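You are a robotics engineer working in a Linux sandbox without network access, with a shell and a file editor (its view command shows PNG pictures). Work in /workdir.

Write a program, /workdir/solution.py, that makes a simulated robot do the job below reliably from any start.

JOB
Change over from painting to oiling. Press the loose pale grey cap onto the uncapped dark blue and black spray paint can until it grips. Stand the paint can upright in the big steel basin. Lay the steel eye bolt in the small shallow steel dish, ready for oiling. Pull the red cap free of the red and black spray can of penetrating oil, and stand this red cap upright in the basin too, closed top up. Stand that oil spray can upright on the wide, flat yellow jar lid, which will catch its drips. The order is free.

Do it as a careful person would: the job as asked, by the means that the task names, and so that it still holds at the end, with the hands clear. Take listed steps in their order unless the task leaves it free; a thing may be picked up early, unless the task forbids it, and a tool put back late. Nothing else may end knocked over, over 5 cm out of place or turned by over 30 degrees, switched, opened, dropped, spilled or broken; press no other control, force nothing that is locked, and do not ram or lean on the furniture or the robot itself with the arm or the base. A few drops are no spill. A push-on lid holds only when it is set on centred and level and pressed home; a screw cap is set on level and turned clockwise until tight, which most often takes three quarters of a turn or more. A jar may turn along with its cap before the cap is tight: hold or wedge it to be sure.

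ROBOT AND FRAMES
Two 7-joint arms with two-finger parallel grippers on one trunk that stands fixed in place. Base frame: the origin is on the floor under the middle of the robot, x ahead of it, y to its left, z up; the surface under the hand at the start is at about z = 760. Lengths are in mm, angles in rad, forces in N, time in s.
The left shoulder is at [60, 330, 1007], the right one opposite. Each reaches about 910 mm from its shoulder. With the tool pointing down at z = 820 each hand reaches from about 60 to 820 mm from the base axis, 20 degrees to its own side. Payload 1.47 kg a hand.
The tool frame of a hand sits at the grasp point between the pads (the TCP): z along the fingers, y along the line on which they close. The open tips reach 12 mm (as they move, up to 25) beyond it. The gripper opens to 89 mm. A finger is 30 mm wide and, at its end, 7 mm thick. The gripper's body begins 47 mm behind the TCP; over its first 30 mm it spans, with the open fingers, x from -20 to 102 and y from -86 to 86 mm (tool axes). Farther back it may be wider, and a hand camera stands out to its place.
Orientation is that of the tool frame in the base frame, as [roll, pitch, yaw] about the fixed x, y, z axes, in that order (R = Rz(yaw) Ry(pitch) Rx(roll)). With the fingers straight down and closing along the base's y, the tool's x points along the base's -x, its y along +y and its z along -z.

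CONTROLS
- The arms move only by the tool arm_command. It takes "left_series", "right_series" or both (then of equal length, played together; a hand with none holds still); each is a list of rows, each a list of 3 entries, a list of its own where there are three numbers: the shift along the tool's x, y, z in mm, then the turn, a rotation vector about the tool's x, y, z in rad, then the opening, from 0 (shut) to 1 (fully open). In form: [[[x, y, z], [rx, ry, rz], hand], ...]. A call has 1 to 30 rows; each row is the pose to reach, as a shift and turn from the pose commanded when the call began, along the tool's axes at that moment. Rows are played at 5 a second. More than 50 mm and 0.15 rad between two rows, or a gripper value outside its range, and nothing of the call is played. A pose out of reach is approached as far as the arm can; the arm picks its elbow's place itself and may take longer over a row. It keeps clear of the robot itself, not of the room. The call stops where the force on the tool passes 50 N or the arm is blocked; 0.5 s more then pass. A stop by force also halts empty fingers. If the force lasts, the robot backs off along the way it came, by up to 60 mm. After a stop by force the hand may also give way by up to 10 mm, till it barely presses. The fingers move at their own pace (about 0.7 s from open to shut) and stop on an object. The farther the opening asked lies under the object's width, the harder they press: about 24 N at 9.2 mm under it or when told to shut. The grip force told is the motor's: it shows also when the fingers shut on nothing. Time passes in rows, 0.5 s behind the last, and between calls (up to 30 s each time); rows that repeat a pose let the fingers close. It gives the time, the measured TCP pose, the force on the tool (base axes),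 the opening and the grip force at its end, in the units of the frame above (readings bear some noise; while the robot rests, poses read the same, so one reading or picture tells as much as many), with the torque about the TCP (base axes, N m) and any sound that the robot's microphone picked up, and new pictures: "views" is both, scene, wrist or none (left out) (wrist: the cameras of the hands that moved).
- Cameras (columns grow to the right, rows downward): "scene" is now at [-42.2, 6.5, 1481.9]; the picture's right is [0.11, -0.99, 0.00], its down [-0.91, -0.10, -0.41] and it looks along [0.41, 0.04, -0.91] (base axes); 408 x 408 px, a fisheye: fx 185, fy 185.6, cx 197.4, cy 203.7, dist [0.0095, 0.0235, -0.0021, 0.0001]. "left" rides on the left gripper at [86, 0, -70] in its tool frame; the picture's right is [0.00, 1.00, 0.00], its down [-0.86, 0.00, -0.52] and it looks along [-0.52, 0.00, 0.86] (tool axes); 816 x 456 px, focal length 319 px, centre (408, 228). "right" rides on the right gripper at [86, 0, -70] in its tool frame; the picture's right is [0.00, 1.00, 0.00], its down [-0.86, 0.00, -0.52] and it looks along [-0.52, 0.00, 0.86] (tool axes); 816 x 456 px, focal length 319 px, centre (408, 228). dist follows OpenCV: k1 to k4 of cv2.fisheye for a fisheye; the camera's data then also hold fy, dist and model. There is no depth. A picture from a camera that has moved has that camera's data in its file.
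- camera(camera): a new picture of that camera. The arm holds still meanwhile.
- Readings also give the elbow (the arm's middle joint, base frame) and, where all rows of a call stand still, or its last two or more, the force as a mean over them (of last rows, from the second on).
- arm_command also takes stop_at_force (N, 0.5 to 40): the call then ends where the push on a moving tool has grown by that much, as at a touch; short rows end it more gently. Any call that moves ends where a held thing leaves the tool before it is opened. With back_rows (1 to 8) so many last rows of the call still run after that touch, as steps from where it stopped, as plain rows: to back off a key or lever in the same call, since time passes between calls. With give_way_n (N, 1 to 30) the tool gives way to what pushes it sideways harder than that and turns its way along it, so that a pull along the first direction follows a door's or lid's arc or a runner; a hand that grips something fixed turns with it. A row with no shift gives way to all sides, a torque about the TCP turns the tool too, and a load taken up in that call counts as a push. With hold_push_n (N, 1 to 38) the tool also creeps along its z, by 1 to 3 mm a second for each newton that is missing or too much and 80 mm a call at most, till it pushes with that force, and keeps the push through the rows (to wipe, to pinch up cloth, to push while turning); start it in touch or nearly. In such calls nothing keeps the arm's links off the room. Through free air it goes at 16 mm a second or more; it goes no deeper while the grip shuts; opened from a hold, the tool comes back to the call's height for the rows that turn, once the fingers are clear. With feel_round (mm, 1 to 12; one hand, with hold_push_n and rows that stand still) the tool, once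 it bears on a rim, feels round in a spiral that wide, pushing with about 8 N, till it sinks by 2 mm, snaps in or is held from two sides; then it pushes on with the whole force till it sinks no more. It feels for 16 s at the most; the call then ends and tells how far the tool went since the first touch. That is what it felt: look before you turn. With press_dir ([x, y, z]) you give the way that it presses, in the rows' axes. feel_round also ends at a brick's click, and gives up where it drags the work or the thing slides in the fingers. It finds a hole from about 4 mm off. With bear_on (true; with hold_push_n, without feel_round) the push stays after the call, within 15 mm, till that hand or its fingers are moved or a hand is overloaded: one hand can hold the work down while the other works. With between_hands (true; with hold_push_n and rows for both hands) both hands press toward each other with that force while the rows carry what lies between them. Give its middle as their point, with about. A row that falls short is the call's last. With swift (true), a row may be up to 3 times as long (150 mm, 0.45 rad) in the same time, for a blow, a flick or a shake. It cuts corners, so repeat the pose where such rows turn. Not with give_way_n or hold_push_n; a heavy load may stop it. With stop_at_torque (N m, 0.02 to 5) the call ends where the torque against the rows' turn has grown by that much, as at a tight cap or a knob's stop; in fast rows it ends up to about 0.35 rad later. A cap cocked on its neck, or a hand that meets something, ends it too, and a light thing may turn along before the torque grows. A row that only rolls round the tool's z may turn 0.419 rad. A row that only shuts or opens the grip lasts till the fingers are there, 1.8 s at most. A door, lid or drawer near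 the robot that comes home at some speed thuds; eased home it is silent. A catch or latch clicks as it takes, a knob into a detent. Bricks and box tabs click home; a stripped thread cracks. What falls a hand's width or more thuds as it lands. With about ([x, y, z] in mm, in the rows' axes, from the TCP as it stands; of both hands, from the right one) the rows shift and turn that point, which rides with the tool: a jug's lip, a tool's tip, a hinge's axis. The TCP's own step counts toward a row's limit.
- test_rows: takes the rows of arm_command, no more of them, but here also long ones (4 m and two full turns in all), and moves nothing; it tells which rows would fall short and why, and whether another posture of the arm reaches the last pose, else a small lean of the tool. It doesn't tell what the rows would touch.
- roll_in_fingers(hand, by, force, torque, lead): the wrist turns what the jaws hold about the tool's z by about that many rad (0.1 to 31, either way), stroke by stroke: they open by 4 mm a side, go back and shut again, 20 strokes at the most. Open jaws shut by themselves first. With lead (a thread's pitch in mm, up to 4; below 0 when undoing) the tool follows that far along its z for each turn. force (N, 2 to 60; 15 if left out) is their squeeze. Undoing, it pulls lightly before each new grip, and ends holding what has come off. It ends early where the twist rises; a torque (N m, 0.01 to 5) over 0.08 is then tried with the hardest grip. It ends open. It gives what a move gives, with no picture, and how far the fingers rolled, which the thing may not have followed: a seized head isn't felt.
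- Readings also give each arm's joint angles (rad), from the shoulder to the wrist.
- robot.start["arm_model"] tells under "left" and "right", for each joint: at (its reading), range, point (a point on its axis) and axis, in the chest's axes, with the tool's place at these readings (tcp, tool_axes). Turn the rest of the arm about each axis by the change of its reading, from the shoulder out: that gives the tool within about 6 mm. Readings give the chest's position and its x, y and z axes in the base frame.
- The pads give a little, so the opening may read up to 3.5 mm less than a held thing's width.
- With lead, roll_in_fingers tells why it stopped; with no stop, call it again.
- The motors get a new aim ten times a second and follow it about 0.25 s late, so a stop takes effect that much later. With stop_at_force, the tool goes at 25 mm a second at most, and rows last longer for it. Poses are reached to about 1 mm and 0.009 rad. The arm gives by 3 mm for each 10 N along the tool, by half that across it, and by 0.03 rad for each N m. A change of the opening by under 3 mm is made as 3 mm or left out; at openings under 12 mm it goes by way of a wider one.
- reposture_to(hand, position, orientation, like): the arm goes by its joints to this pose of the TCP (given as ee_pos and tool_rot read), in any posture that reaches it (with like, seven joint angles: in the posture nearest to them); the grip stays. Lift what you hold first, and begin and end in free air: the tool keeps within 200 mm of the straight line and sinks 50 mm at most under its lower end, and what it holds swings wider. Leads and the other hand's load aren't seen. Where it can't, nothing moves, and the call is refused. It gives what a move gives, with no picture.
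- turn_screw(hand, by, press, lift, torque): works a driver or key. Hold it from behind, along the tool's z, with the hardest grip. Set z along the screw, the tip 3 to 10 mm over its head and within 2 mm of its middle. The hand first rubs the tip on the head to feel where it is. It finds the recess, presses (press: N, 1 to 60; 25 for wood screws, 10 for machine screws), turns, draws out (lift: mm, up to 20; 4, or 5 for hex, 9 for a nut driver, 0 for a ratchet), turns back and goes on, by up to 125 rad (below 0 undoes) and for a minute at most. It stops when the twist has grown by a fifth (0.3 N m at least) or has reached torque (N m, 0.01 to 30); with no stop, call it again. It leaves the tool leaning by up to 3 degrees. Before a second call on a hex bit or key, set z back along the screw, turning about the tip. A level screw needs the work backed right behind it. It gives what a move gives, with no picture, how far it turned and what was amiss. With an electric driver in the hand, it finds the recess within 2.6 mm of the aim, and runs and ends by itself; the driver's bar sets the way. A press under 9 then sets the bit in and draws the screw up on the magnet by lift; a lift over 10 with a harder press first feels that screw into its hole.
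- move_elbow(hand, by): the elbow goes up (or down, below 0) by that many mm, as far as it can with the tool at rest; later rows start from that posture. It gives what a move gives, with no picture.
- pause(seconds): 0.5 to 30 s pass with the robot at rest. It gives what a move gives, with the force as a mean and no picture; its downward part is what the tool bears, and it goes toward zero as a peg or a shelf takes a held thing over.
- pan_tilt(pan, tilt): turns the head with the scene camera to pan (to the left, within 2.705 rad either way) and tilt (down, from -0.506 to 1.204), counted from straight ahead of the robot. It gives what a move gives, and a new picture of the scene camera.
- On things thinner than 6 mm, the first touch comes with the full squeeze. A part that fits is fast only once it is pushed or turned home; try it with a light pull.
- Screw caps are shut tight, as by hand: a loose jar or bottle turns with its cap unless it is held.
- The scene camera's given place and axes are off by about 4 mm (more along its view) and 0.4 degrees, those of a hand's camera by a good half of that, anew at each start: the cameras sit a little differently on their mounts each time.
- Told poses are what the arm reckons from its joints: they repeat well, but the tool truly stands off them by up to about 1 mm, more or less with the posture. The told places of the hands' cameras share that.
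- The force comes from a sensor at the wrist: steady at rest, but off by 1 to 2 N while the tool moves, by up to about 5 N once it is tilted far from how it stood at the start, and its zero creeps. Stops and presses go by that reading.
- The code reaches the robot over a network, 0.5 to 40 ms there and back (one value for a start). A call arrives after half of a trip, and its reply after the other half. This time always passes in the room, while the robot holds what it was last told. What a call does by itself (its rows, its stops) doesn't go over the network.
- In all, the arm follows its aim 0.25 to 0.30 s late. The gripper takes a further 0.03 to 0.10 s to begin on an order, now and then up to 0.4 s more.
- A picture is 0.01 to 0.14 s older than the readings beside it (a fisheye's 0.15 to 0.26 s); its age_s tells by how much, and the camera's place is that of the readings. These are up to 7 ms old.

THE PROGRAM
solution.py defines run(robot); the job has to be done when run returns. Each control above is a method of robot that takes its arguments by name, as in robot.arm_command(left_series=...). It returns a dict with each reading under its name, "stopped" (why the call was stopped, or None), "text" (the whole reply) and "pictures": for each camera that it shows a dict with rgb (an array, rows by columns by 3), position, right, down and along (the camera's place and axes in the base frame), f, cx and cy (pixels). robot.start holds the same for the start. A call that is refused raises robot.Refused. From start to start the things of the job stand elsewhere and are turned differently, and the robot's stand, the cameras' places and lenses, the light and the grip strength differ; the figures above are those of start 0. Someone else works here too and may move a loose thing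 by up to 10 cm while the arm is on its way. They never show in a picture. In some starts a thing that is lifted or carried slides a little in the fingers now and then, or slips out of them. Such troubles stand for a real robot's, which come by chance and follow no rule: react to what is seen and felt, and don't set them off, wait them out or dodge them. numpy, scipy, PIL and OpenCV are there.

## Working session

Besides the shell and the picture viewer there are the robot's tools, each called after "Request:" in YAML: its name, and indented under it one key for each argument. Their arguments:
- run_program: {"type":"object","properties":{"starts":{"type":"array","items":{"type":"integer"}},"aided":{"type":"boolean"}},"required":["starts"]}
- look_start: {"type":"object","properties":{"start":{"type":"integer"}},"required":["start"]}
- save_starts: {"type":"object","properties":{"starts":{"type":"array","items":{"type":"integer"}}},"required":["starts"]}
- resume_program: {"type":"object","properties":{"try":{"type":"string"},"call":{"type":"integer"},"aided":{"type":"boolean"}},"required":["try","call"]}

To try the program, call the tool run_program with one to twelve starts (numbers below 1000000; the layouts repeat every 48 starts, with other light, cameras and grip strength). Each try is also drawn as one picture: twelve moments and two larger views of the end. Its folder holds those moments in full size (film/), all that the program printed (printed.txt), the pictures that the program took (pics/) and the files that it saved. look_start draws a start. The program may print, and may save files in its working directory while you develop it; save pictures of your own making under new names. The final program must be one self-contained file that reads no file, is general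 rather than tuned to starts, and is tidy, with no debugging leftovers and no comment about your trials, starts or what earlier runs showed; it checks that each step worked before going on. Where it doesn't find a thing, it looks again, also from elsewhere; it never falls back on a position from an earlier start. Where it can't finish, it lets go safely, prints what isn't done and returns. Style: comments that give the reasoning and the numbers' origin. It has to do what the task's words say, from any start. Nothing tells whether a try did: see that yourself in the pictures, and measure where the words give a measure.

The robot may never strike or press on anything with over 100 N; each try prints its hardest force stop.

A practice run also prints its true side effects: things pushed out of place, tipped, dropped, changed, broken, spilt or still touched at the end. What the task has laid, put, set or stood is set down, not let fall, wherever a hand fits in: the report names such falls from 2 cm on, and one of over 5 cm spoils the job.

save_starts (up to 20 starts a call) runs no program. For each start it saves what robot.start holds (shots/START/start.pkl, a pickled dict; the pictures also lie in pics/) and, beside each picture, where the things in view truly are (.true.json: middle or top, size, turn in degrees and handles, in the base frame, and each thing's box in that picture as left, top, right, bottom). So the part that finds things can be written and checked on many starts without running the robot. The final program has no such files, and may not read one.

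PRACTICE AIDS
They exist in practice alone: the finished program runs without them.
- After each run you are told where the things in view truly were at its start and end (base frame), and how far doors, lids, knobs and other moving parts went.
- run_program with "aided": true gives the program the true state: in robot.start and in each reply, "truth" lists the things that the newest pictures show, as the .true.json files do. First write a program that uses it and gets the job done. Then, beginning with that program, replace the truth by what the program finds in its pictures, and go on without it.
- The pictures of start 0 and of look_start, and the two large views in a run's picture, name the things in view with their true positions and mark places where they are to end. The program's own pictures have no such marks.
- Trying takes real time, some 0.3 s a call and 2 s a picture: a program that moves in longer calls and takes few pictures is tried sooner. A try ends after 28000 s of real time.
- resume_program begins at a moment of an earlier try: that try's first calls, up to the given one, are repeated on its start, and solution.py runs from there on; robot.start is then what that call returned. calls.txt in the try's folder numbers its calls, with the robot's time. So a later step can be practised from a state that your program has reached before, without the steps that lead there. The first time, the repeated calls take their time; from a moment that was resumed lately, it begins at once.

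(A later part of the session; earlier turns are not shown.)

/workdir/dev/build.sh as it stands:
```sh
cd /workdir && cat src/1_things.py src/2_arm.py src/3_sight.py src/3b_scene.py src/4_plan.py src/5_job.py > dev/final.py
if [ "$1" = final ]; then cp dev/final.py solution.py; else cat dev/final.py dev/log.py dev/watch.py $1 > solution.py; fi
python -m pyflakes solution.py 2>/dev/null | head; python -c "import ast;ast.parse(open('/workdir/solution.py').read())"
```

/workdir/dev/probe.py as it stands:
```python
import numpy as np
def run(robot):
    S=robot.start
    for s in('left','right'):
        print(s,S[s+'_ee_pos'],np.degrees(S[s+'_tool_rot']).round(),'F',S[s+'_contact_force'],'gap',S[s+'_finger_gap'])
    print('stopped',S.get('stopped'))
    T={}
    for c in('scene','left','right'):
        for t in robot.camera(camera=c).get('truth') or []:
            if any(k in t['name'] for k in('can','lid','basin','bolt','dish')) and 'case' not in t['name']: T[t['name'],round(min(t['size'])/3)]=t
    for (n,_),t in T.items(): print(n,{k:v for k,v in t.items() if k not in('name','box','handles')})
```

Request:
run_program:
  starts: [2000]

```text
start 2000: the program ran to its end; ended at 290 s after 185 calls; force stops 0; side effects: none; picture: runs/065_start2000/film.png
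truly, at the start (base frame, mm): spray can middle [428.0, -170.0, 849.0], turned 17.0 degrees; steel basin middle [370.0, -380.0, 797.0], turned -90.0 degrees; eye bolt middle [226.0, 63.0, 764.0], turned -96.0 degrees; steel parts dish middle [299.0, 326.0, 781.0], turned 18.0 degrees; penetrating oil can middle [632.0, 24.0, 841.0], turned 69.0 degrees; lid middle [632.0, 24.0, 913.0], turned 69.0 degrees; yellow jar lid middle [480.0, 200.0, 768.0], turned -90.0 degrees; lid middle [300.0, -150.0, 786.0], turned -90.0 degrees; pry bar middle [508.0, -488.0, 767.0], turned -162.0 degrees; blue pliers middle [621.0, -378.0, 766.0], turned -159.0 degrees; red pliers middle [610.0, -430.0, 770.0], turned -179.0 degrees; blue pliers handle middle [636.0, -390.0, 766.0], turned to 0.0 degrees (shut 0.0, open 32.0); red pliers handle middle [618.0, -453.0, 773.0], turned to -0.0 degrees (shut 0.0, open 32.0); brown rag middle [667.0, -151.0, 774.0], its own corners [[600.0, -57.0, 761.0], [596.0, -208.0, 761.0], [714.0, -202.0, 761.0], [747.0, -135.0, 761.0]], 45% lying open
truly, at the end (base frame, mm): spray can middle [342.0, -350.0, 853.0], turned -13.0 degrees; steel basin middle [370.0, -380.0, 797.0], turned -90.0 degrees; eye bolt middle [302.0, 325.0, 778.0], turned -1.0 degrees; steel parts dish middle [299.0, 326.0, 781.0], turned 18.0 degrees; penetrating oil can middle [482.0, 198.0, 857.0], turned 81.0 degrees; lid middle [409.0, -390.0, 787.0], turned -23.0 degrees; yellow jar lid middle [480.0, 200.0, 768.0], turned -90.0 degrees; lid middle [342.0, -350.0, 937.0], turned -123.0 degrees; parts case latch middle [407.0, 666.0, 810.0], turned to -0.0 degrees (shut 0.0, open 90.0); pry bar middle [508.0, -488.0, 767.0], turned -162.0 degrees; parts case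 lid middle [444.0, 750.0, 825.0], turned to -0.0 degrees (shut 0.0, open 115.0); hex nut middle [483.0, 678.0, 767.0], turned -90.0 degrees; red pliers handle middle [618.0, -453.0, 773.0], turned to -0.0 degrees (shut 0.0, open 32.0); hex nut middle [514.0, 699.0, 767.0], turned -70.0 degrees; parts case middle [443.0, 748.0, 790.0], turned -24.0 degrees; red pliers middle [610.0, -430.0, 770.0], turned -179.0 degrees
truly, parts that move: blue pliers handle turns from 0 (shut) to 32 (open) degrees: 0 at the start, 0 to 0 on the way, 0 at the end; red pliers handle turns from 0 (shut) to 32 (open) degrees: -0 at the start, -0 to -0 on the way, -0 at the end; parts case latch turns from 0 (shut) to 90 (open) degrees: -0 at the start, -0 to -0 on the way, -0 at the end; parts case lid turns from 0 (shut) to 115 (open) degrees: -0 at the start, -0 to -0 on the way, -0 at the end; green motor shaft turns from 0 (shut) to 360 (open) degrees: -0 at the start, -0 to -0 on the way, -0 at the end; top middle drawer unit drawer slides from 0 (shut) to 455 (open) mm: 0 at the start, 0 to 0 on the way, 0 at the end; second middle drawer unit drawer slides from 0 (shut) to 455 (open) mm: 0 at the start, 0 to 0 on the way, 0 at the end; second left drawer unit drawer slides from 0 (shut) to 455 (open) mm: 0 at the start, 0 to 0 on the way, 0 at the end
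Next: pull the red cap off the oil can
Next: stand the oil can on the yellow lid
Next: set the grey cap on the paint can
Next: stand the paint can in the basin
Next: lay the eye bolt in the dish
  the eye bolt slipped from the fingers
Next: lay the eye bolt in the dish
The job is done.
```

Request:
run_program:
  starts: [2001,2002,2003,2004,2005,2006,2007,2008,2009,2010,2011,2012]

```text
start 2001: the program ran to its end; ended at 256 s after 160 calls; force stops 0; side effects: none; picture: runs/066_start2001/film.png
truly, at the start (base frame, mm): spray can middle [736.0, 19.0, 849.0], turned -7.0 degrees; steel basin middle [570.0, -230.0, 797.0], turned -90.0 degrees; eye bolt middle [482.0, 132.0, 764.0], turned -2.0 degrees; steel parts dish middle [465.0, 535.0, 781.0], turned -68.0 degrees; penetrating oil can middle [714.0, 132.0, 841.0], turned -121.0 degrees; lid middle [714.0, 132.0, 913.0], turned -121.0 degrees; yellow jar lid middle [680.0, 350.0, 768.0], turned -90.0 degrees; lid middle [500.0, 0.0, 786.0], turned -90.0 degrees
truly, at the end (base frame, mm): spray can middle [536.0, -208.0, 853.0], turned -22.0 degrees; steel basin middle [570.0, -230.0, 797.0], turned -90.0 degrees; eye bolt middle [467.0, 534.0, 778.0], turned 15.0 degrees; steel parts dish middle [465.0, 535.0, 781.0], turned -68.0 degrees; penetrating oil can middle [682.0, 348.0, 857.0], turned -106.0 degrees; lid middle [610.0, -229.0, 787.0], turned -171.0 degrees; yellow jar lid middle [680.0, 350.0, 768.0], turned -90.0 degrees; lid middle [536.0, -208.0, 937.0], turned -104.0 degrees
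truly, parts that move: top middle drawer unit drawer slides from 0 (shut) to 455 (open) mm: 0 at the start, 0 to 0 on the way, 0 at the end; green motor shaft turns from 0 (shut) to 360 (open) degrees: -0 at the start, -0 to -0 on the way, -0 at the end; second middle drawer unit drawer slides from 0 (shut) to 455 (open) mm: 0 at the start, 0 to 0 on the way, 0 at the end; blue pliers handle turns from 0 (shut) to 32 (open) degrees: 0 at the start, 0 to 0 on the way, 0 at the end; red pliers handle turns from 0 (shut) to 32 (open) degrees: -0 at the start, -0 to -0 on the way, -0 at the end; third middle drawer unit drawer slides from 0 (shut) to 455 (open) mm: 0 at the start, 0 to 0 on the way, 0 at the end; parts case latch turns from 0 (shut) to 90 (open) degrees: -0 at the start, -0 to -0 on the way, -0 at the end; top left drawer unit drawer slides from 0 (shut) to 455 (open) mm: 0 at the start, 0 to 0 on the way, 0 at the end
Next: pull the red cap off the oil can
Next: stand the oil can on the yellow lid
Next: set the grey cap on the paint can
Next: stand the paint can in the basin
Next: lay the eye bolt in the dish
The job is done.

start 2002: the program ran to its end; ended at 329 s after 220 calls; force stops 0; side effects: none; picture: runs/066_start2002/film.png
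truly, at the start (base frame, mm): spray can middle [677.0, -42.0, 849.0], turned 106.0 degrees; steel basin middle [620.0, -230.0, 797.0], turned -90.0 degrees; eye bolt middle [669.0, 107.0, 764.0], turned -21.0 degrees; steel parts dish middle [517.0, 431.0, 781.0], turned -36.0 degrees; penetrating oil can middle [785.0, 151.0, 841.0], turned 163.0 degrees; lid middle [785.0, 151.0, 913.0], turned 163.0 degrees; yellow jar lid middle [730.0, 350.0, 768.0], turned -90.0 degrees; lid middle [550.0, 0.0, 786.0], turned -90.0 degrees
truly, at the end (base frame, mm): spray can middle [645.0, -203.0, 853.0], turned 91.0 degrees; steel basin middle [620.0, -230.0, 797.0], turned -90.0 degrees; eye bolt middle [518.0, 431.0, 778.0], turned 0.0 degrees; steel parts dish middle [517.0, 431.0, 781.0], turned -36.0 degrees; penetrating oil can middle [734.0, 350.0, 857.0], turned -168.0 degrees; lid middle [577.0, -244.0, 789.0], turned 93.0 degrees; yellow jar lid middle [730.0, 350.0, 768.0], turned -90.0 degrees; lid middle [645.0, -203.0, 937.0], turned -105.0 degrees
truly, parts that move: top middle drawer unit drawer slides from 0 (shut) to 455 (open) mm: 0 at the start, 0 to 0 on the way, 0 at the end; second middle drawer unit drawer slides from 0 (shut) to 455 (open) mm: 0 at the start, 0 to 0 on the way, 0 at the end; blue pliers handle turns from 0 (shut) to 32 (open) degrees: 0 at the start, 0 to 0 on the way, 0 at the end; red pliers handle turns from 0 (shut) to 32 (open) degrees: -0 at the start, -0 to -0 on the way, -0 at the end; third middle drawer unit drawer slides from 0 (shut) to 455 (open) mm: 0 at the start, 0 to 0 on the way, 0 at the end; top left drawer unit drawer slides from 0 (shut) to 455 (open) mm: 0 at the start, 0 to 0 on the way, 0 at the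 end
Next: pull the red cap off the oil can
Next: pull the red cap off the oil can
Next: stand the oil can on the yellow lid
Next: set the grey cap on the paint can
Next: stand the paint can in the basin
Next: lay the eye bolt in the dish
  the eye bolt slipped from the fingers
Next: lay the eye bolt in the dish
  the eye bolt slipped from the fingers
Next: lay the eye bolt in the dish
The job is done.

start 2003: the program ran to its end; ended at 243 s after 156 calls; force stops 0; side effects: none; picture: runs/066_start2003/film.png
truly, at the start (base frame, mm): spray can middle [624.0, 22.0, 849.0], turned 116.0 degrees; steel basin middle [520.0, -230.0, 797.0], turned -90.0 degrees; eye bolt middle [375.0, 182.0, 764.0], turned 40.0 degrees; steel parts dish middle [511.0, 540.0, 781.0], turned -64.0 degrees; penetrating oil can middle [616.0, 171.0, 841.0], turned -72.0 degrees; lid middle [616.0, 171.0, 913.0], turned -72.0 degrees; yellow jar lid middle [630.0, 350.0, 768.0], turned -90.0 degrees; lid middle [450.0, 0.0, 786.0], turned -90.0 degrees
truly, at the end (base frame, mm): spray can middle [478.0, -230.0, 853.0], turned 103.0 degrees; steel basin middle [520.0, -230.0, 797.0], turned -90.0 degrees; eye bolt middle [511.0, 542.0, 778.0], turned 30.0 degrees; steel parts dish middle [511.0, 540.0, 781.0], turned -64.0 degrees; penetrating oil can middle [631.0, 349.0, 857.0], turned -56.0 degrees; lid middle [557.0, -231.0, 787.0], turned -156.0 degrees; yellow jar lid middle [630.0, 350.0, 768.0], turned -90.0 degrees; lid middle [478.0, -230.0, 937.0], turned -88.0 degrees
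truly, parts that move: top middle drawer unit drawer slides from 0 (shut) to 455 (open) mm: 0 at the start, 0 to 0 on the way, 0 at the end; green motor shaft turns from 0 (shut) to 360 (open) degrees: -0 at the start, -0 to -0 on the way, -0 at the end; second middle drawer unit drawer slides from 0 (shut) to 455 (open) mm: 0 at the start, 0 to 0 on the way, 0 at the end; blue pliers handle turns from 0 (shut) to 32 (open) degrees: 0 at the start, 0 to 0 on the way, 0 at the end; red pliers handle turns from 0 (shut) to 32 (open) degrees: -0 at the start, -0 to -0 on the way, -0 at the end; third middle drawer unit drawer slides from 0 (shut) to 455 (open) mm: 0 at the start, 0 to 0 on the way, 0 at the end; top left drawer unit drawer slides from 0 (shut) to 455 (open) mm: 0 at the start, 0 to 0 on the way, 0 at the end; parts case lid turns from 0 (shut) to 115 (open) degrees: -0 at the start, -0 to -0 on the way, -0 at the end
Next: pull the red cap off the oil can
Next: stand the oil can on the yellow lid
Next: set the grey cap on the paint can
Next: stand the paint can in the basin
Next: lay the eye bolt in the dish
The job is done.

start 2004: the program ran to its end; ended at 274 s after 178 calls; force stops 0; side effects: none; picture: runs/066_start2004/film.png
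truly, at the start (base frame, mm): spray can middle [676.0, 41.0, 849.0], turned 22.0 degrees; steel basin middle [570.0, -280.0, 797.0], turned -90.0 degrees; eye bolt middle [562.0, 73.0, 764.0], turned -43.0 degrees; steel parts dish middle [473.0, 409.0, 781.0], turned 111.0 degrees; penetrating oil can middle [778.0, 120.0, 841.0], turned 27.0 degrees; lid middle [778.0, 120.0, 913.0], turned 27.0 degrees; yellow jar lid middle [680.0, 300.0, 768.0], turned -90.0 degrees; lid middle [500.0, -50.0, 786.0], turned -90.0 degrees
truly, at the end (base frame, mm): spray can middle [532.0, -269.0, 853.0], turned 5.0 degrees; steel basin middle [570.0, -280.0, 797.0], turned -90.0 degrees; eye bolt middle [475.0, 408.0, 778.0], turned 0.0 degrees; steel parts dish middle [473.0, 409.0, 781.0], turned 111.0 degrees; penetrating oil can middle [684.0, 299.0, 857.0], turned 42.0 degrees; lid middle [607.0, -269.0, 787.0], turned -43.0 degrees; yellow jar lid middle [680.0, 300.0, 768.0], turned -90.0 degrees; lid middle [532.0, -269.0, 937.0], turned -107.0 degrees
truly, parts that move: top middle drawer unit drawer slides from 0 (shut) to 455 (open) mm: 0 at the start, 0 to 0 on the way, 0 at the end; second middle drawer unit drawer slides from 0 (shut) to 455 (open) mm: 0 at the start, 0 to 0 on the way, 0 at the end; blue pliers handle turns from 0 (shut) to 32 (open) degrees: 0 at the start, 0 to 0 on the way, 0 at the end; red pliers handle turns from 0 (shut) to 32 (open) degrees: -0 at the start, -0 to -0 on the way, -0 at the end; third middle drawer unit drawer slides from 0 (shut) to 455 (open) mm: 0 at the start, 0 to 0 on the way, 0 at the end; parts case latch turns from 0 (shut) to 90 (open) degrees: -0 at the start, -0 to -0 on the way, -0 at the end; top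 left drawer unit drawer slides from 0 (shut) to 455 (open) mm: 0 at the start, 0 to 0 on the way, 0 at the end
Next: pull the red cap off the oil can
Next: pull the red cap off the oil can
Next: stand the oil can on the yellow lid
Next: set the grey cap on the paint can
Next: stand the paint can in the basin
Next: lay the eye bolt in the dish
The job is done.

start 2005: the program ran to its end; ended at 302 s after 202 calls; force stops 0; side effects: none; picture: runs/066_start2005/film.png
truly, at the start (base frame, mm): spray can middle [684.0, 1.0, 849.0], turned -159.0 degrees; steel basin middle [570.0, -280.0, 797.0], turned -90.0 degrees; eye bolt middle [491.0, 315.0, 764.0], turned -116.0 degrees; steel parts dish middle [462.0, 473.0, 781.0], turned 8.0 degrees; penetrating oil can middle [727.0, 113.0, 841.0], turned -36.0 degrees; lid middle [727.0, 113.0, 913.0], turned -36.0 degrees; yellow jar lid middle [680.0, 300.0, 768.0], turned -90.0 degrees; lid middle [500.0, -50.0, 786.0], turned -90.0 degrees
truly, at the end (base frame, mm): spray can middle [603.0, -259.0, 853.0], turned -175.0 degrees; steel basin middle [570.0, -280.0, 797.0], turned -90.0 degrees; eye bolt middle [464.0, 474.0, 778.0], turned -150.0 degrees; steel parts dish middle [462.0, 473.0, 781.0], turned 8.0 degrees; penetrating oil can middle [682.0, 301.0, 857.0], turned -24.0 degrees; lid middle [531.0, -295.0, 787.0], turned -109.0 degrees; yellow jar lid middle [680.0, 300.0, 768.0], turned -90.0 degrees; lid middle [603.0, -259.0, 937.0], turned -108.0 degrees
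truly, parts that move: top middle drawer unit drawer slides from 0 (shut) to 455 (open) mm: 0 at the start, 0 to 0 on the way, 0 at the end; second middle drawer unit drawer slides from 0 (shut) to 455 (open) mm: 0 at the start, 0 to 0 on the way, 0 at the end; blue pliers handle turns from 0 (shut) to 32 (open) degrees: 0 at the start, 0 to 0 on the way, 0 at the end; red pliers handle turns from 0 (shut) to 32 (open) degrees: -0 at the start, -0 to -0 on the way, -0 at the end; third middle drawer unit drawer slides from 0 (shut) to 455 (open) mm: 0 at the start, 0 to 0 on the way, 0 at the end; top left drawer unit drawer slides from 0 (shut) to 455 (open) mm: 0 at the start, 0 to 0 on the way, 0 at the end; parts case lid turns from 0 (shut) to 115 (open) degrees: -0 at the start, -0 to -0 on the way, -0 at the end; second left drawer unit drawer slides from 0 (shut) to 455 (open) mm: 0 at the start, 0 to 0 on the way, 0 at the end
Next: pull the red cap off the oil can
Next: pull the red cap off the oil can
Next: stand the oil can on the yellow lid
Next: set the grey cap on the paint can
Next: stand the paint can in the basin
Next: lay the eye bolt in the dish
  the eye bolt slipped from the fingers
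Next: lay the eye bolt in the dish
The job is done.

start 2006: the program ran to its end; ended at 303 s after 186 calls; force stops 0; side effects: none; picture: runs/066_start2006/film.png
truly, at the start (base frame, mm): spray can middle [596.0, 133.0, 849.0], turned 21.0 degrees; steel basin middle [570.0, -280.0, 797.0], turned -90.0 degrees; eye bolt middle [728.0, 87.0, 764.0], turned 54.0 degrees; steel parts dish middle [578.0, 487.0, 781.0], turned -110.0 degrees; penetrating oil can middle [829.0, 124.0, 841.0], turned -16.0 degrees; lid middle [829.0, 124.0, 913.0], turned -16.0 degrees; yellow jar lid middle [680.0, 300.0, 768.0], turned -90.0 degrees; lid middle [500.0, -50.0, 786.0], turned -90.0 degrees
truly, at the end (base frame, mm): spray can middle [535.0, -259.0, 853.0], turned -10.0 degrees; steel basin middle [570.0, -280.0, 797.0], turned -90.0 degrees; eye bolt middle [580.0, 486.0, 778.0], turned 15.0 degrees; steel parts dish middle [578.0, 487.0, 781.0], turned -110.0 degrees; penetrating oil can middle [681.0, 299.0, 857.0], turned -1.0 degrees; lid middle [609.0, -279.0, 787.0], turned -90.0 degrees; yellow jar lid middle [680.0, 300.0, 768.0], turned -90.0 degrees; lid middle [535.0, -259.0, 937.0], turned -106.0 degrees
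truly, parts that move: top middle drawer unit drawer slides from 0 (shut) to 455 (open) mm: 0 at the start, 0 to 0 on the way, 0 at the end; parts case latch turns from 0 (shut) to 90 (open) degrees: -0 at the start, -0 to -0 on the way, -0 at the end; top left drawer unit drawer slides from 0 (shut) to 455 (open) mm: 0 at the start, 0 to 0 on the way, 0 at the end; second middle drawer unit drawer slides from 0 (shut) to 455 (open) mm: 0 at the start, 0 to 0 on the way, 0 at the end; blue pliers handle turns from 0 (shut) to 32 (open) degrees: 0 at the start, 0 to 0 on the way, 0 at the end; red pliers handle turns from 0 (shut) to 32 (open) degrees: -0 at the start, -0 to -0 on the way, -0 at the end; third middle drawer unit drawer slides from 0 (shut) to 455 (open) mm: 0 at the start, 0 to 0 on the way, 0 at the end; parts case lid turns from 0 (shut) to 115 (open) degrees: -0 at the start, -0 to -0 on the way, -0 at the end
Next: pull the red cap off the oil can
Next: pull the red cap off the oil can
Next: stand the oil can on the yellow lid
Next: set the grey cap on the paint can
Next: stand the paint can in the basin
Next: lay the eye bolt in the dish
The job is done.

start 2007: the program ran to its end; ended at 271 s after 176 calls; force stops 0; side effects: none; picture: runs/066_start2007/film.png
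truly, at the start (base frame, mm): spray can middle [684.0, -57.0, 849.0], turned -120.0 degrees; steel basin middle [570.0, -280.0, 797.0], turned -90.0 degrees; eye bolt middle [576.0, 76.0, 764.0], turned -12.0 degrees; steel parts dish middle [482.0, 278.0, 781.0], turned -70.0 degrees; penetrating oil can middle [698.0, 49.0, 841.0], turned 113.0 degrees; lid middle [698.0, 49.0, 913.0], turned 113.0 degrees; yellow jar lid middle [680.0, 300.0, 768.0], turned -90.0 degrees; lid middle [500.0, -50.0, 786.0], turned -90.0 degrees
truly, at the end (base frame, mm): spray can middle [535.0, -261.0, 853.0], turned -137.0 degrees; steel basin middle [570.0, -280.0, 797.0], turned -90.0 degrees; eye bolt middle [485.0, 277.0, 778.0], turned -15.0 degrees; steel parts dish middle [482.0, 278.0, 781.0], turned -70.0 degrees; penetrating oil can middle [682.0, 301.0, 857.0], turned 158.0 degrees; lid middle [608.0, -283.0, 787.0], turned 28.0 degrees; yellow jar lid middle [680.0, 300.0, 768.0], turned -90.0 degrees; lid middle [535.0, -261.0, 937.0], turned -108.0 degrees
truly, parts that move: top middle drawer unit drawer slides from 0 (shut) to 455 (open) mm: 0 at the start, 0 to 0 on the way, 0 at the end; green motor shaft turns from 0 (shut) to 360 (open) degrees: -0 at the start, -0 to -0 on the way, -0 at the end; second middle drawer unit drawer slides from 0 (shut) to 455 (open) mm: 0 at the start, 0 to 0 on the way, 0 at the end; blue pliers handle turns from 0 (shut) to 32 (open) degrees: 0 at the start, 0 to 0 on the way, 0 at the end; red pliers handle turns from 0 (shut) to 32 (open) degrees: -0 at the start, -0 to -0 on the way, -0 at the end; third middle drawer unit drawer slides from 0 (shut) to 455 (open) mm: 0 at the start, 0 to 0 on the way, 0 at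 the end
Next: pull the red cap off the oil can
Next: stand the oil can on the yellow lid
Next: set the grey cap on the paint can
Next: stand the paint can in the basin
Next: lay the eye bolt in the dish
  the fingers missed the eye bolt
Next: lay the eye bolt in the dish
The job is done.

start 2008: the program ran to its end; ended at 247 s after 157 calls; force stops 0; side effects: none; picture: runs/066_start2008/film.png
truly, at the start (base frame, mm): spray can middle [479.0, -43.0, 849.0], turned -23.0 degrees; steel basin middle [370.0, -280.0, 797.0], turned -90.0 degrees; eye bolt middle [247.0, 153.0, 764.0], turned -153.0 degrees; steel parts dish middle [406.0, 140.0, 781.0], turned 96.0 degrees; penetrating oil can middle [644.0, 130.0, 841.0], turned 13.0 degrees; lid middle [644.0, 130.0, 913.0], turned 13.0 degrees; yellow jar lid middle [480.0, 300.0, 768.0], turned -90.0 degrees; lid middle [300.0, -50.0, 786.0], turned -90.0 degrees
truly, at the end (base frame, mm): spray can middle [336.0, -257.0, 853.0], turned -38.0 degrees; steel basin middle [370.0, -280.0, 797.0], turned -90.0 degrees; eye bolt middle [406.0, 137.0, 778.0], turned 150.0 degrees; steel parts dish middle [406.0, 140.0, 781.0], turned 96.0 degrees; penetrating oil can middle [482.0, 299.0, 857.0], turned 14.0 degrees; lid middle [405.0, -298.0, 787.0], turned -101.0 degrees; yellow jar lid middle [480.0, 300.0, 768.0], turned -90.0 degrees; lid middle [336.0, -257.0, 937.0], turned -105.0 degrees; pry bar middle [508.0, -388.0, 767.0], turned -162.0 degrees; parts case latch middle [407.0, 766.0, 810.0], turned to -0.0 degrees (shut 0.0, open 90.0); red pliers handle middle [618.0, -353.0, 773.0], turned to -0.0 degrees (shut 0.0, open 32.0)
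truly, parts that move: parts case latch turns from 0 (shut) to 90 (open) degrees: -0 at the start, -0 to -0 on the way, -0 at the end; red pliers handle turns from 0 (shut) to 32 (open) degrees: -0 at the start, -0 to -0 on the way, -0 at the end; blue pliers handle turns from 0 (shut) to 32 (open) degrees: 0 at the start, 0 to 0 on the way, 0 at the end; green motor shaft turns from 0 (shut) to 360 (open) degrees: -0 at the start, -0 to -0 on the way, -0 at the end; top middle drawer unit drawer slides from 0 (shut) to 455 (open) mm: 0 at the start, 0 to 0 on the way, 0 at the end; second middle drawer unit drawer slides from 0 (shut) to 455 (open) mm: 0 at the start, 0 to 0 on the way, 0 at the end
Next: pull the red cap off the oil can
Next: stand the oil can on the yellow lid
Next: set the grey cap on the paint can
Next: stand the paint can in the basin
Next: lay the eye bolt in the dish
The job is done.

start 2009: the program ran to its end; ended at 306 s after 189 calls; force stops 0; side effects: none; picture: runs/066_start2009/film.png
truly, at the start (base frame, mm): spray can middle [594.0, 92.0, 849.0], turned -10.0 degrees; steel basin middle [520.0, -330.0, 797.0], turned -90.0 degrees; eye bolt middle [485.0, -8.0, 764.0], turned -153.0 degrees; steel parts dish middle [505.0, 506.0, 781.0], turned 153.0 degrees; penetrating oil can middle [770.0, 57.0, 841.0], turned 62.0 degrees; lid middle [770.0, 57.0, 913.0], turned 62.0 degrees; yellow jar lid middle [630.0, 250.0, 768.0], turned -90.0 degrees; lid middle [450.0, -100.0, 786.0], turned -90.0 degrees
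truly, at the end (base frame, mm): spray can middle [545.0, -303.0, 853.0], turned -42.0 degrees; steel basin middle [520.0, -330.0, 797.0], turned -90.0 degrees; eye bolt middle [506.0, 506.0, 778.0], turned -154.0 degrees; steel parts dish middle [505.0, 506.0, 781.0], turned 153.0 degrees; penetrating oil can middle [631.0, 252.0, 857.0], turned 78.0 degrees; lid middle [494.0, -359.0, 787.0], turned 33.0 degrees; yellow jar lid middle [630.0, 250.0, 768.0], turned -90.0 degrees; lid middle [545.0, -303.0, 937.0], turned -107.0 degrees; parts case latch middle [557.0, 716.0, 810.0], turned to -0.0 degrees (shut 0.0, open 90.0)
truly, parts that move: parts case latch turns from 0 (shut) to 90 (open) degrees: -0 at the start, -0 to -0 on the way, -0 at the end; green motor shaft turns from 0 (shut) to 360 (open) degrees: -0 at the start, -0 to -0 on the way, -0 at the end; top middle drawer unit drawer slides from 0 (shut) to 455 (open) mm: 0 at the start, 0 to 0 on the way, 0 at the end; second middle drawer unit drawer slides from 0 (shut) to 455 (open) mm: 0 at the start, 0 to 0 on the way, 0 at the end; blue pliers handle turns from 0 (shut) to 32 (open) degrees: 0 at the start, 0 to 0 on the way, 0 at the end; red pliers handle turns from 0 (shut) to 32 (open) degrees: -0 at the start, -0 to -0 on the way, -0 at the end; third middle drawer unit drawer slides from 0 (shut) to 455 (open) mm: 0 at the start, 0 to 0 on the way, 0 at the end; top left drawer unit drawer slides from 0 (shut) to 455 (open) mm: 0 at the start, 0 to 0 on the way, 0 at the end
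Next: pull the red cap off the oil can
Next: pull the red cap off the oil can
Next: stand the oil can on the yellow lid
Next: set the grey cap on the paint can
Next: stand the paint can in the basin
Next: lay the eye bolt in the dish
The job is done.

start 2010: the program ran to its end; ended at 273 s after 176 calls; force stops 0; side effects: none; picture: runs/066_start2010/film.png
truly, at the start (base frame, mm): spray can middle [674.0, 44.0, 849.0], turned 85.0 degrees; steel basin middle [620.0, -280.0, 797.0], turned -90.0 degrees; eye bolt middle [511.0, 48.0, 764.0], turned -10.0 degrees; steel parts dish middle [513.0, 312.0, 781.0], turned -120.0 degrees; penetrating oil can middle [785.0, 63.0, 841.0], turned 34.0 degrees; lid middle [785.0, 63.0, 913.0], turned 34.0 degrees; yellow jar lid middle [730.0, 300.0, 768.0], turned -90.0 degrees; lid middle [550.0, -50.0, 786.0], turned -90.0 degrees
truly, at the end (base frame, mm): spray can middle [579.0, -272.0, 853.0], turned 70.0 degrees; steel basin middle [620.0, -280.0, 797.0], turned -90.0 degrees; eye bolt middle [513.0, 312.0, 778.0], turned -10.0 degrees; steel parts dish middle [513.0, 312.0, 781.0], turned -120.0 degrees; penetrating oil can middle [731.0, 299.0, 857.0], turned 53.0 degrees; lid middle [655.0, -272.0, 787.0], turned -32.0 degrees; yellow jar lid middle [730.0, 300.0, 768.0], turned -90.0 degrees; lid middle [579.0, -272.0, 937.0], turned -106.0 degrees
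truly, parts that move: top middle drawer unit drawer slides from 0 (shut) to 455 (open) mm: 0 at the start, 0 to 0 on the way, 0 at the end; blue pliers handle turns from 0 (shut) to 32 (open) degrees: 0 at the start, 0 to 0 on the way, 0 at the end; second middle drawer unit drawer slides from 0 (shut) to 455 (open) mm: 0 at the start, 0 to 0 on the way, 0 at the end; red pliers handle turns from 0 (shut) to 32 (open) degrees: -0 at the start, -0 to -0 on the way, -0 at the end; third middle drawer unit drawer slides from 0 (shut) to 455 (open) mm: 0 at the start, 0 to 0 on the way, 0 at the end
Next: pull the red cap off the oil can
  the capped oil can slipped from the fingers
Next: pull the red cap off the oil can
Next: stand the oil can on the yellow lid
Next: set the grey cap on the paint can
Next: stand the paint can in the basin
Next: lay the eye bolt in the dish
The job is done.

start 2011: the program ran to its end; ended at 236 s after 152 calls; force stops 0; side effects: none; picture: runs/066_start2011/film.png
truly, at the start (base frame, mm): spray can middle [673.0, 14.0, 849.0], turned 153.0 degrees; steel basin middle [570.0, -280.0, 797.0], turned -90.0 degrees; eye bolt middle [520.0, 91.0, 764.0], turned 42.0 degrees; steel parts dish middle [477.0, 394.0, 781.0], turned 120.0 degrees; penetrating oil can middle [670.0, 117.0, 841.0], turned 108.0 degrees; lid middle [670.0, 117.0, 913.0], turned 108.0 degrees; yellow jar lid middle [680.0, 300.0, 768.0], turned -90.0 degrees; lid middle [500.0, -50.0, 786.0], turned -90.0 degrees
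truly, at the end (base frame, mm): spray can middle [532.0, -268.0, 853.0], turned 138.0 degrees; steel basin middle [570.0, -280.0, 797.0], turned -90.0 degrees; eye bolt middle [479.0, 394.0, 778.0], turned 15.0 degrees; steel parts dish middle [477.0, 394.0, 781.0], turned 120.0 degrees; penetrating oil can middle [682.0, 300.0, 857.0], turned 152.0 degrees; lid middle [607.0, -270.0, 787.0], turned 38.0 degrees; yellow jar lid middle [680.0, 300.0, 768.0], turned -90.0 degrees; lid middle [532.0, -268.0, 937.0], turned -106.0 degrees
truly, parts that move: top middle drawer unit drawer slides from 0 (shut) to 455 (open) mm: 0 at the start, 0 to 0 on the way, 0 at the end; green motor shaft turns from 0 (shut) to 360 (open) degrees: -0 at the start, -0 to -0 on the way, -0 at the end; second middle drawer unit drawer slides from 0 (shut) to 455 (open) mm: 0 at the start, 0 to 0 on the way, 0 at the end; blue pliers handle turns from 0 (shut) to 32 (open) degrees: 0 at the start, 0 to 0 on the way, 0 at the end; red pliers handle turns from 0 (shut) to 32 (open) degrees: -0 at the start, -0 to -0 on the way, -0 at the end; third middle drawer unit drawer slides from 0 (shut) to 455 (open) mm: 0 at the start, 0 to 0 on the way, 0 at the end; top left drawer unit drawer slides from 0 (shut) to 455 (open) mm: 0 at the start, 0 to 0 on the way, 0 at the end
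Next: pull the red cap off the oil can
Next: stand the oil can on the yellow lid
Next: set the grey cap on the paint can
Next: stand the paint can in the basin
Next: lay the eye bolt in the dish
The job is done.

start 2012: the program ran to its end; ended at 250 s after 158 calls; force stops 0; side effects: none; picture: runs/066_start2012/film.png
truly, at the start (base frame, mm): spray can middle [552.0, 151.0, 849.0], turned 45.0 degrees; steel basin middle [570.0, -230.0, 797.0], turned -90.0 degrees; eye bolt middle [438.0, 235.0, 764.0], turned 27.0 degrees; steel parts dish middle [560.0, 541.0, 781.0], turned -175.0 degrees; penetrating oil can middle [697.0, 140.0, 841.0], turned 166.0 degrees; lid middle [697.0, 140.0, 913.0], turned 166.0 degrees; yellow jar lid middle [680.0, 350.0, 768.0], turned -90.0 degrees; lid middle [500.0, 0.0, 786.0], turned -90.0 degrees
truly, at the end (base frame, mm): spray can middle [536.0, -212.0, 853.0], turned 15.0 degrees; steel basin middle [570.0, -230.0, 797.0], turned -90.0 degrees; eye bolt middle [561.0, 543.0, 778.0], turned 27.0 degrees; steel parts dish middle [560.0, 541.0, 781.0], turned -175.0 degrees; penetrating oil can middle [682.0, 351.0, 857.0], turned -178.0 degrees; lid middle [608.0, -231.0, 787.0], turned 111.0 degrees; yellow jar lid middle [680.0, 350.0, 768.0], turned -90.0 degrees; lid middle [536.0, -212.0, 937.0], turned -120.0 degrees
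truly, parts that move: top middle drawer unit drawer slides from 0 (shut) to 455 (open) mm: 0 at the start, 0 to 0 on the way, 0 at the end; green motor shaft turns from 0 (shut) to 360 (open) degrees: -0 at the start, -0 to -0 on the way, -0 at the end; second middle drawer unit drawer slides from 0 (shut) to 455 (open) mm: 0 at the start, 0 to 0 on the way, 0 at the end; blue pliers handle turns from 0 (shut) to 32 (open) degrees: 0 at the start, 0 to 0 on the way, 0 at the end; red pliers handle turns from 0 (shut) to 32 (open) degrees: -0 at the start, -0 to -0 on the way, -0 at the end; third middle drawer unit drawer slides from 0 (shut) to 455 (open) mm: 0 at the start, 0 to 0 on the way, 0 at the end; top left drawer unit drawer slides from 0 (shut) to 455 (open) mm: 0 at the start, 0 to 0 on the way, 0 at the end; parts case lid turns from 0 (shut) to 115 (open) degrees: -0 at the start, -0 to -0 on the way, -0 at the end
Next: pull the red cap off the oil can
Next: stand the oil can on the yellow lid
Next: set the grey cap on the paint can
Next: stand the paint can in the basin
Next: lay the eye bolt in the dish
The job is done.
```

View /workdir/runs/066_start2002/film.png

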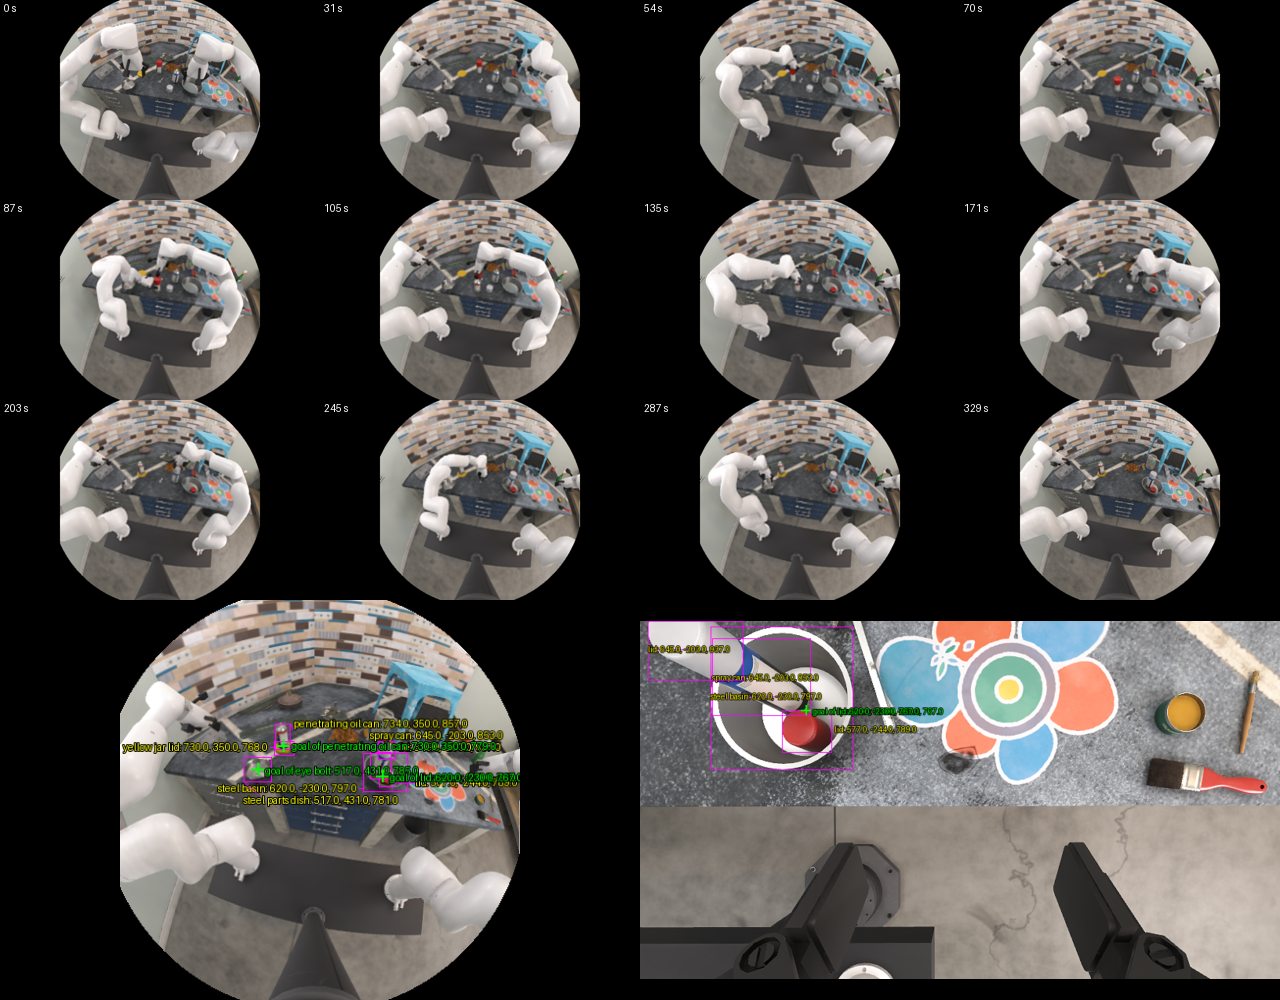

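```bash
cd /workdir; tail -3 runs/066_start2002/calls.txt; cp dev/probe.py solution.py
```

```text
218 326.4 s camera
219 327.2 s arm_command
220 328.8 s reposture_to
```

Request:
resume_program:
  try: "066_start2002"
  call: 220
  aided: true

```text
start 2002: the program ran to its end; ended at 329 s after 3 calls; force stops 0; side effects: none; picture: runs/067_start2002/film.png
truly, at the start (base frame, mm): spray can middle [677.0, -42.0, 849.0], turned 106.0 degrees; steel basin middle [620.0, -230.0, 797.0], turned -90.0 degrees; eye bolt middle [669.0, 107.0, 764.0], turned -21.0 degrees; steel parts dish middle [517.0, 431.0, 781.0], turned -36.0 degrees; penetrating oil can middle [785.0, 151.0, 841.0], turned 163.0 degrees; lid middle [785.0, 151.0, 913.0], turned 163.0 degrees; yellow jar lid middle [730.0, 350.0, 768.0], turned -90.0 degrees; lid middle [550.0, 0.0, 786.0], turned -90.0 degrees
truly, at the end (base frame, mm): spray can middle [645.0, -203.0, 853.0], turned 91.0 degrees; steel basin middle [620.0, -230.0, 797.0], turned -90.0 degrees; eye bolt middle [518.0, 431.0, 778.0], turned 0.0 degrees; steel parts dish middle [517.0, 431.0, 781.0], turned -36.0 degrees; penetrating oil can middle [734.0, 350.0, 857.0], turned -168.0 degrees; lid middle [577.0, -244.0, 789.0], turned 93.0 degrees; yellow jar lid middle [730.0, 350.0, 768.0], turned -90.0 degrees; lid middle [645.0, -203.0, 937.0], turned -105.0 degrees
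truly, parts that move: green motor shaft turns from 0 (shut) to 360 (open) degrees: -0 at the start, -0 to -0 on the way, -0 at the end; top middle drawer unit drawer slides from 0 (shut) to 455 (open) mm: 0 at the start, 0 to 0 on the way, 0 at the end; second middle drawer unit drawer slides from 0 (shut) to 455 (open) mm: 0 at the start, 0 to 0 on the way, 0 at the end; blue pliers handle turns from 0 (shut) to 32 (open) degrees: 0 at the start, 0 to 0 on the way, 0 at the end; red pliers handle turns from 0 (shut) to 32 (open) degrees: -0 at the start, -0 to -0 on the way, -0 at the end; parts case latch turns from 0 (shut) to 90 (open) degrees: -0 at the start, -0 to -0 on the way, -0 at the end; top left drawer unit drawer slides from 0 (shut) to 455 (open) mm: 0 at the start, 0 to 0 on the way, 0 at the end
left [420.6, 520.1, 1140.6] [180. -30.   0.] F [-0.2, 0.0, -0.4] gap 88.4
right [420.2, -521.2, 1139.5] [180. -30.   0.] F [0.6, 0.8, 0.0] gap 88.7
stopped None
spray can {'centre': [645.0, -203.0, 853.0], 'size': [66.0, 66.0, 179.0], 'yaw': 91.0, 'tilt': 0, 'foot_top_z': [764.0, 943.0]}
steel basin {'centre': [620.0, -230.0, 797.0], 'size': [232.0, 226.0, 75.0], 'yaw': -90.0, 'tilt': 0, 'foot_top_z': [760.0, 835.0]}
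eye bolt {'centre': [518.0, 431.0, 778.0], 'size': [85.0, 32.0, 8.0], 'yaw': 0.0, 'tilt': 0, 'foot_top_z': [774.0, 782.0]}
steel parts dish {'centre': [517.0, 431.0, 781.0], 'size': [150.0, 146.0, 42.0], 'yaw': -36.0, 'tilt': 0, 'foot_top_z': [760.0, 802.0]}
penetrating oil can {'centre': [734.0, 350.0, 857.0], 'size': [66.0, 66.0, 162.0], 'yaw': -168.0, 'tilt': 0, 'foot_top_z': [776.0, 937.0]}
lid {'centre': [577.0, -244.0, 789.0], 'size': [66.0, 66.0, 46.0], 'yaw': 93.0, 'tilt': 3, 'foot_top_z': [763.0, 814.0]}
yellow jar lid {'centre': [730.0, 350.0, 768.0], 'size': [112.0, 111.0, 16.0], 'yaw': -90.0, 'tilt': 0, 'foot_top_z': [760.0, 776.0]}
lid {'centre': [645.0, -203.0, 937.0], 'size': [66.0, 66.0, 51.0], 'yaw': -105.0, 'tilt': 0, 'foot_top_z': [911.0, 963.0]}
```

```bash
cd /workdir; sh dev/build.sh final; cmp solution.py dev/final_v7.py && echo same
```

```text
same
```

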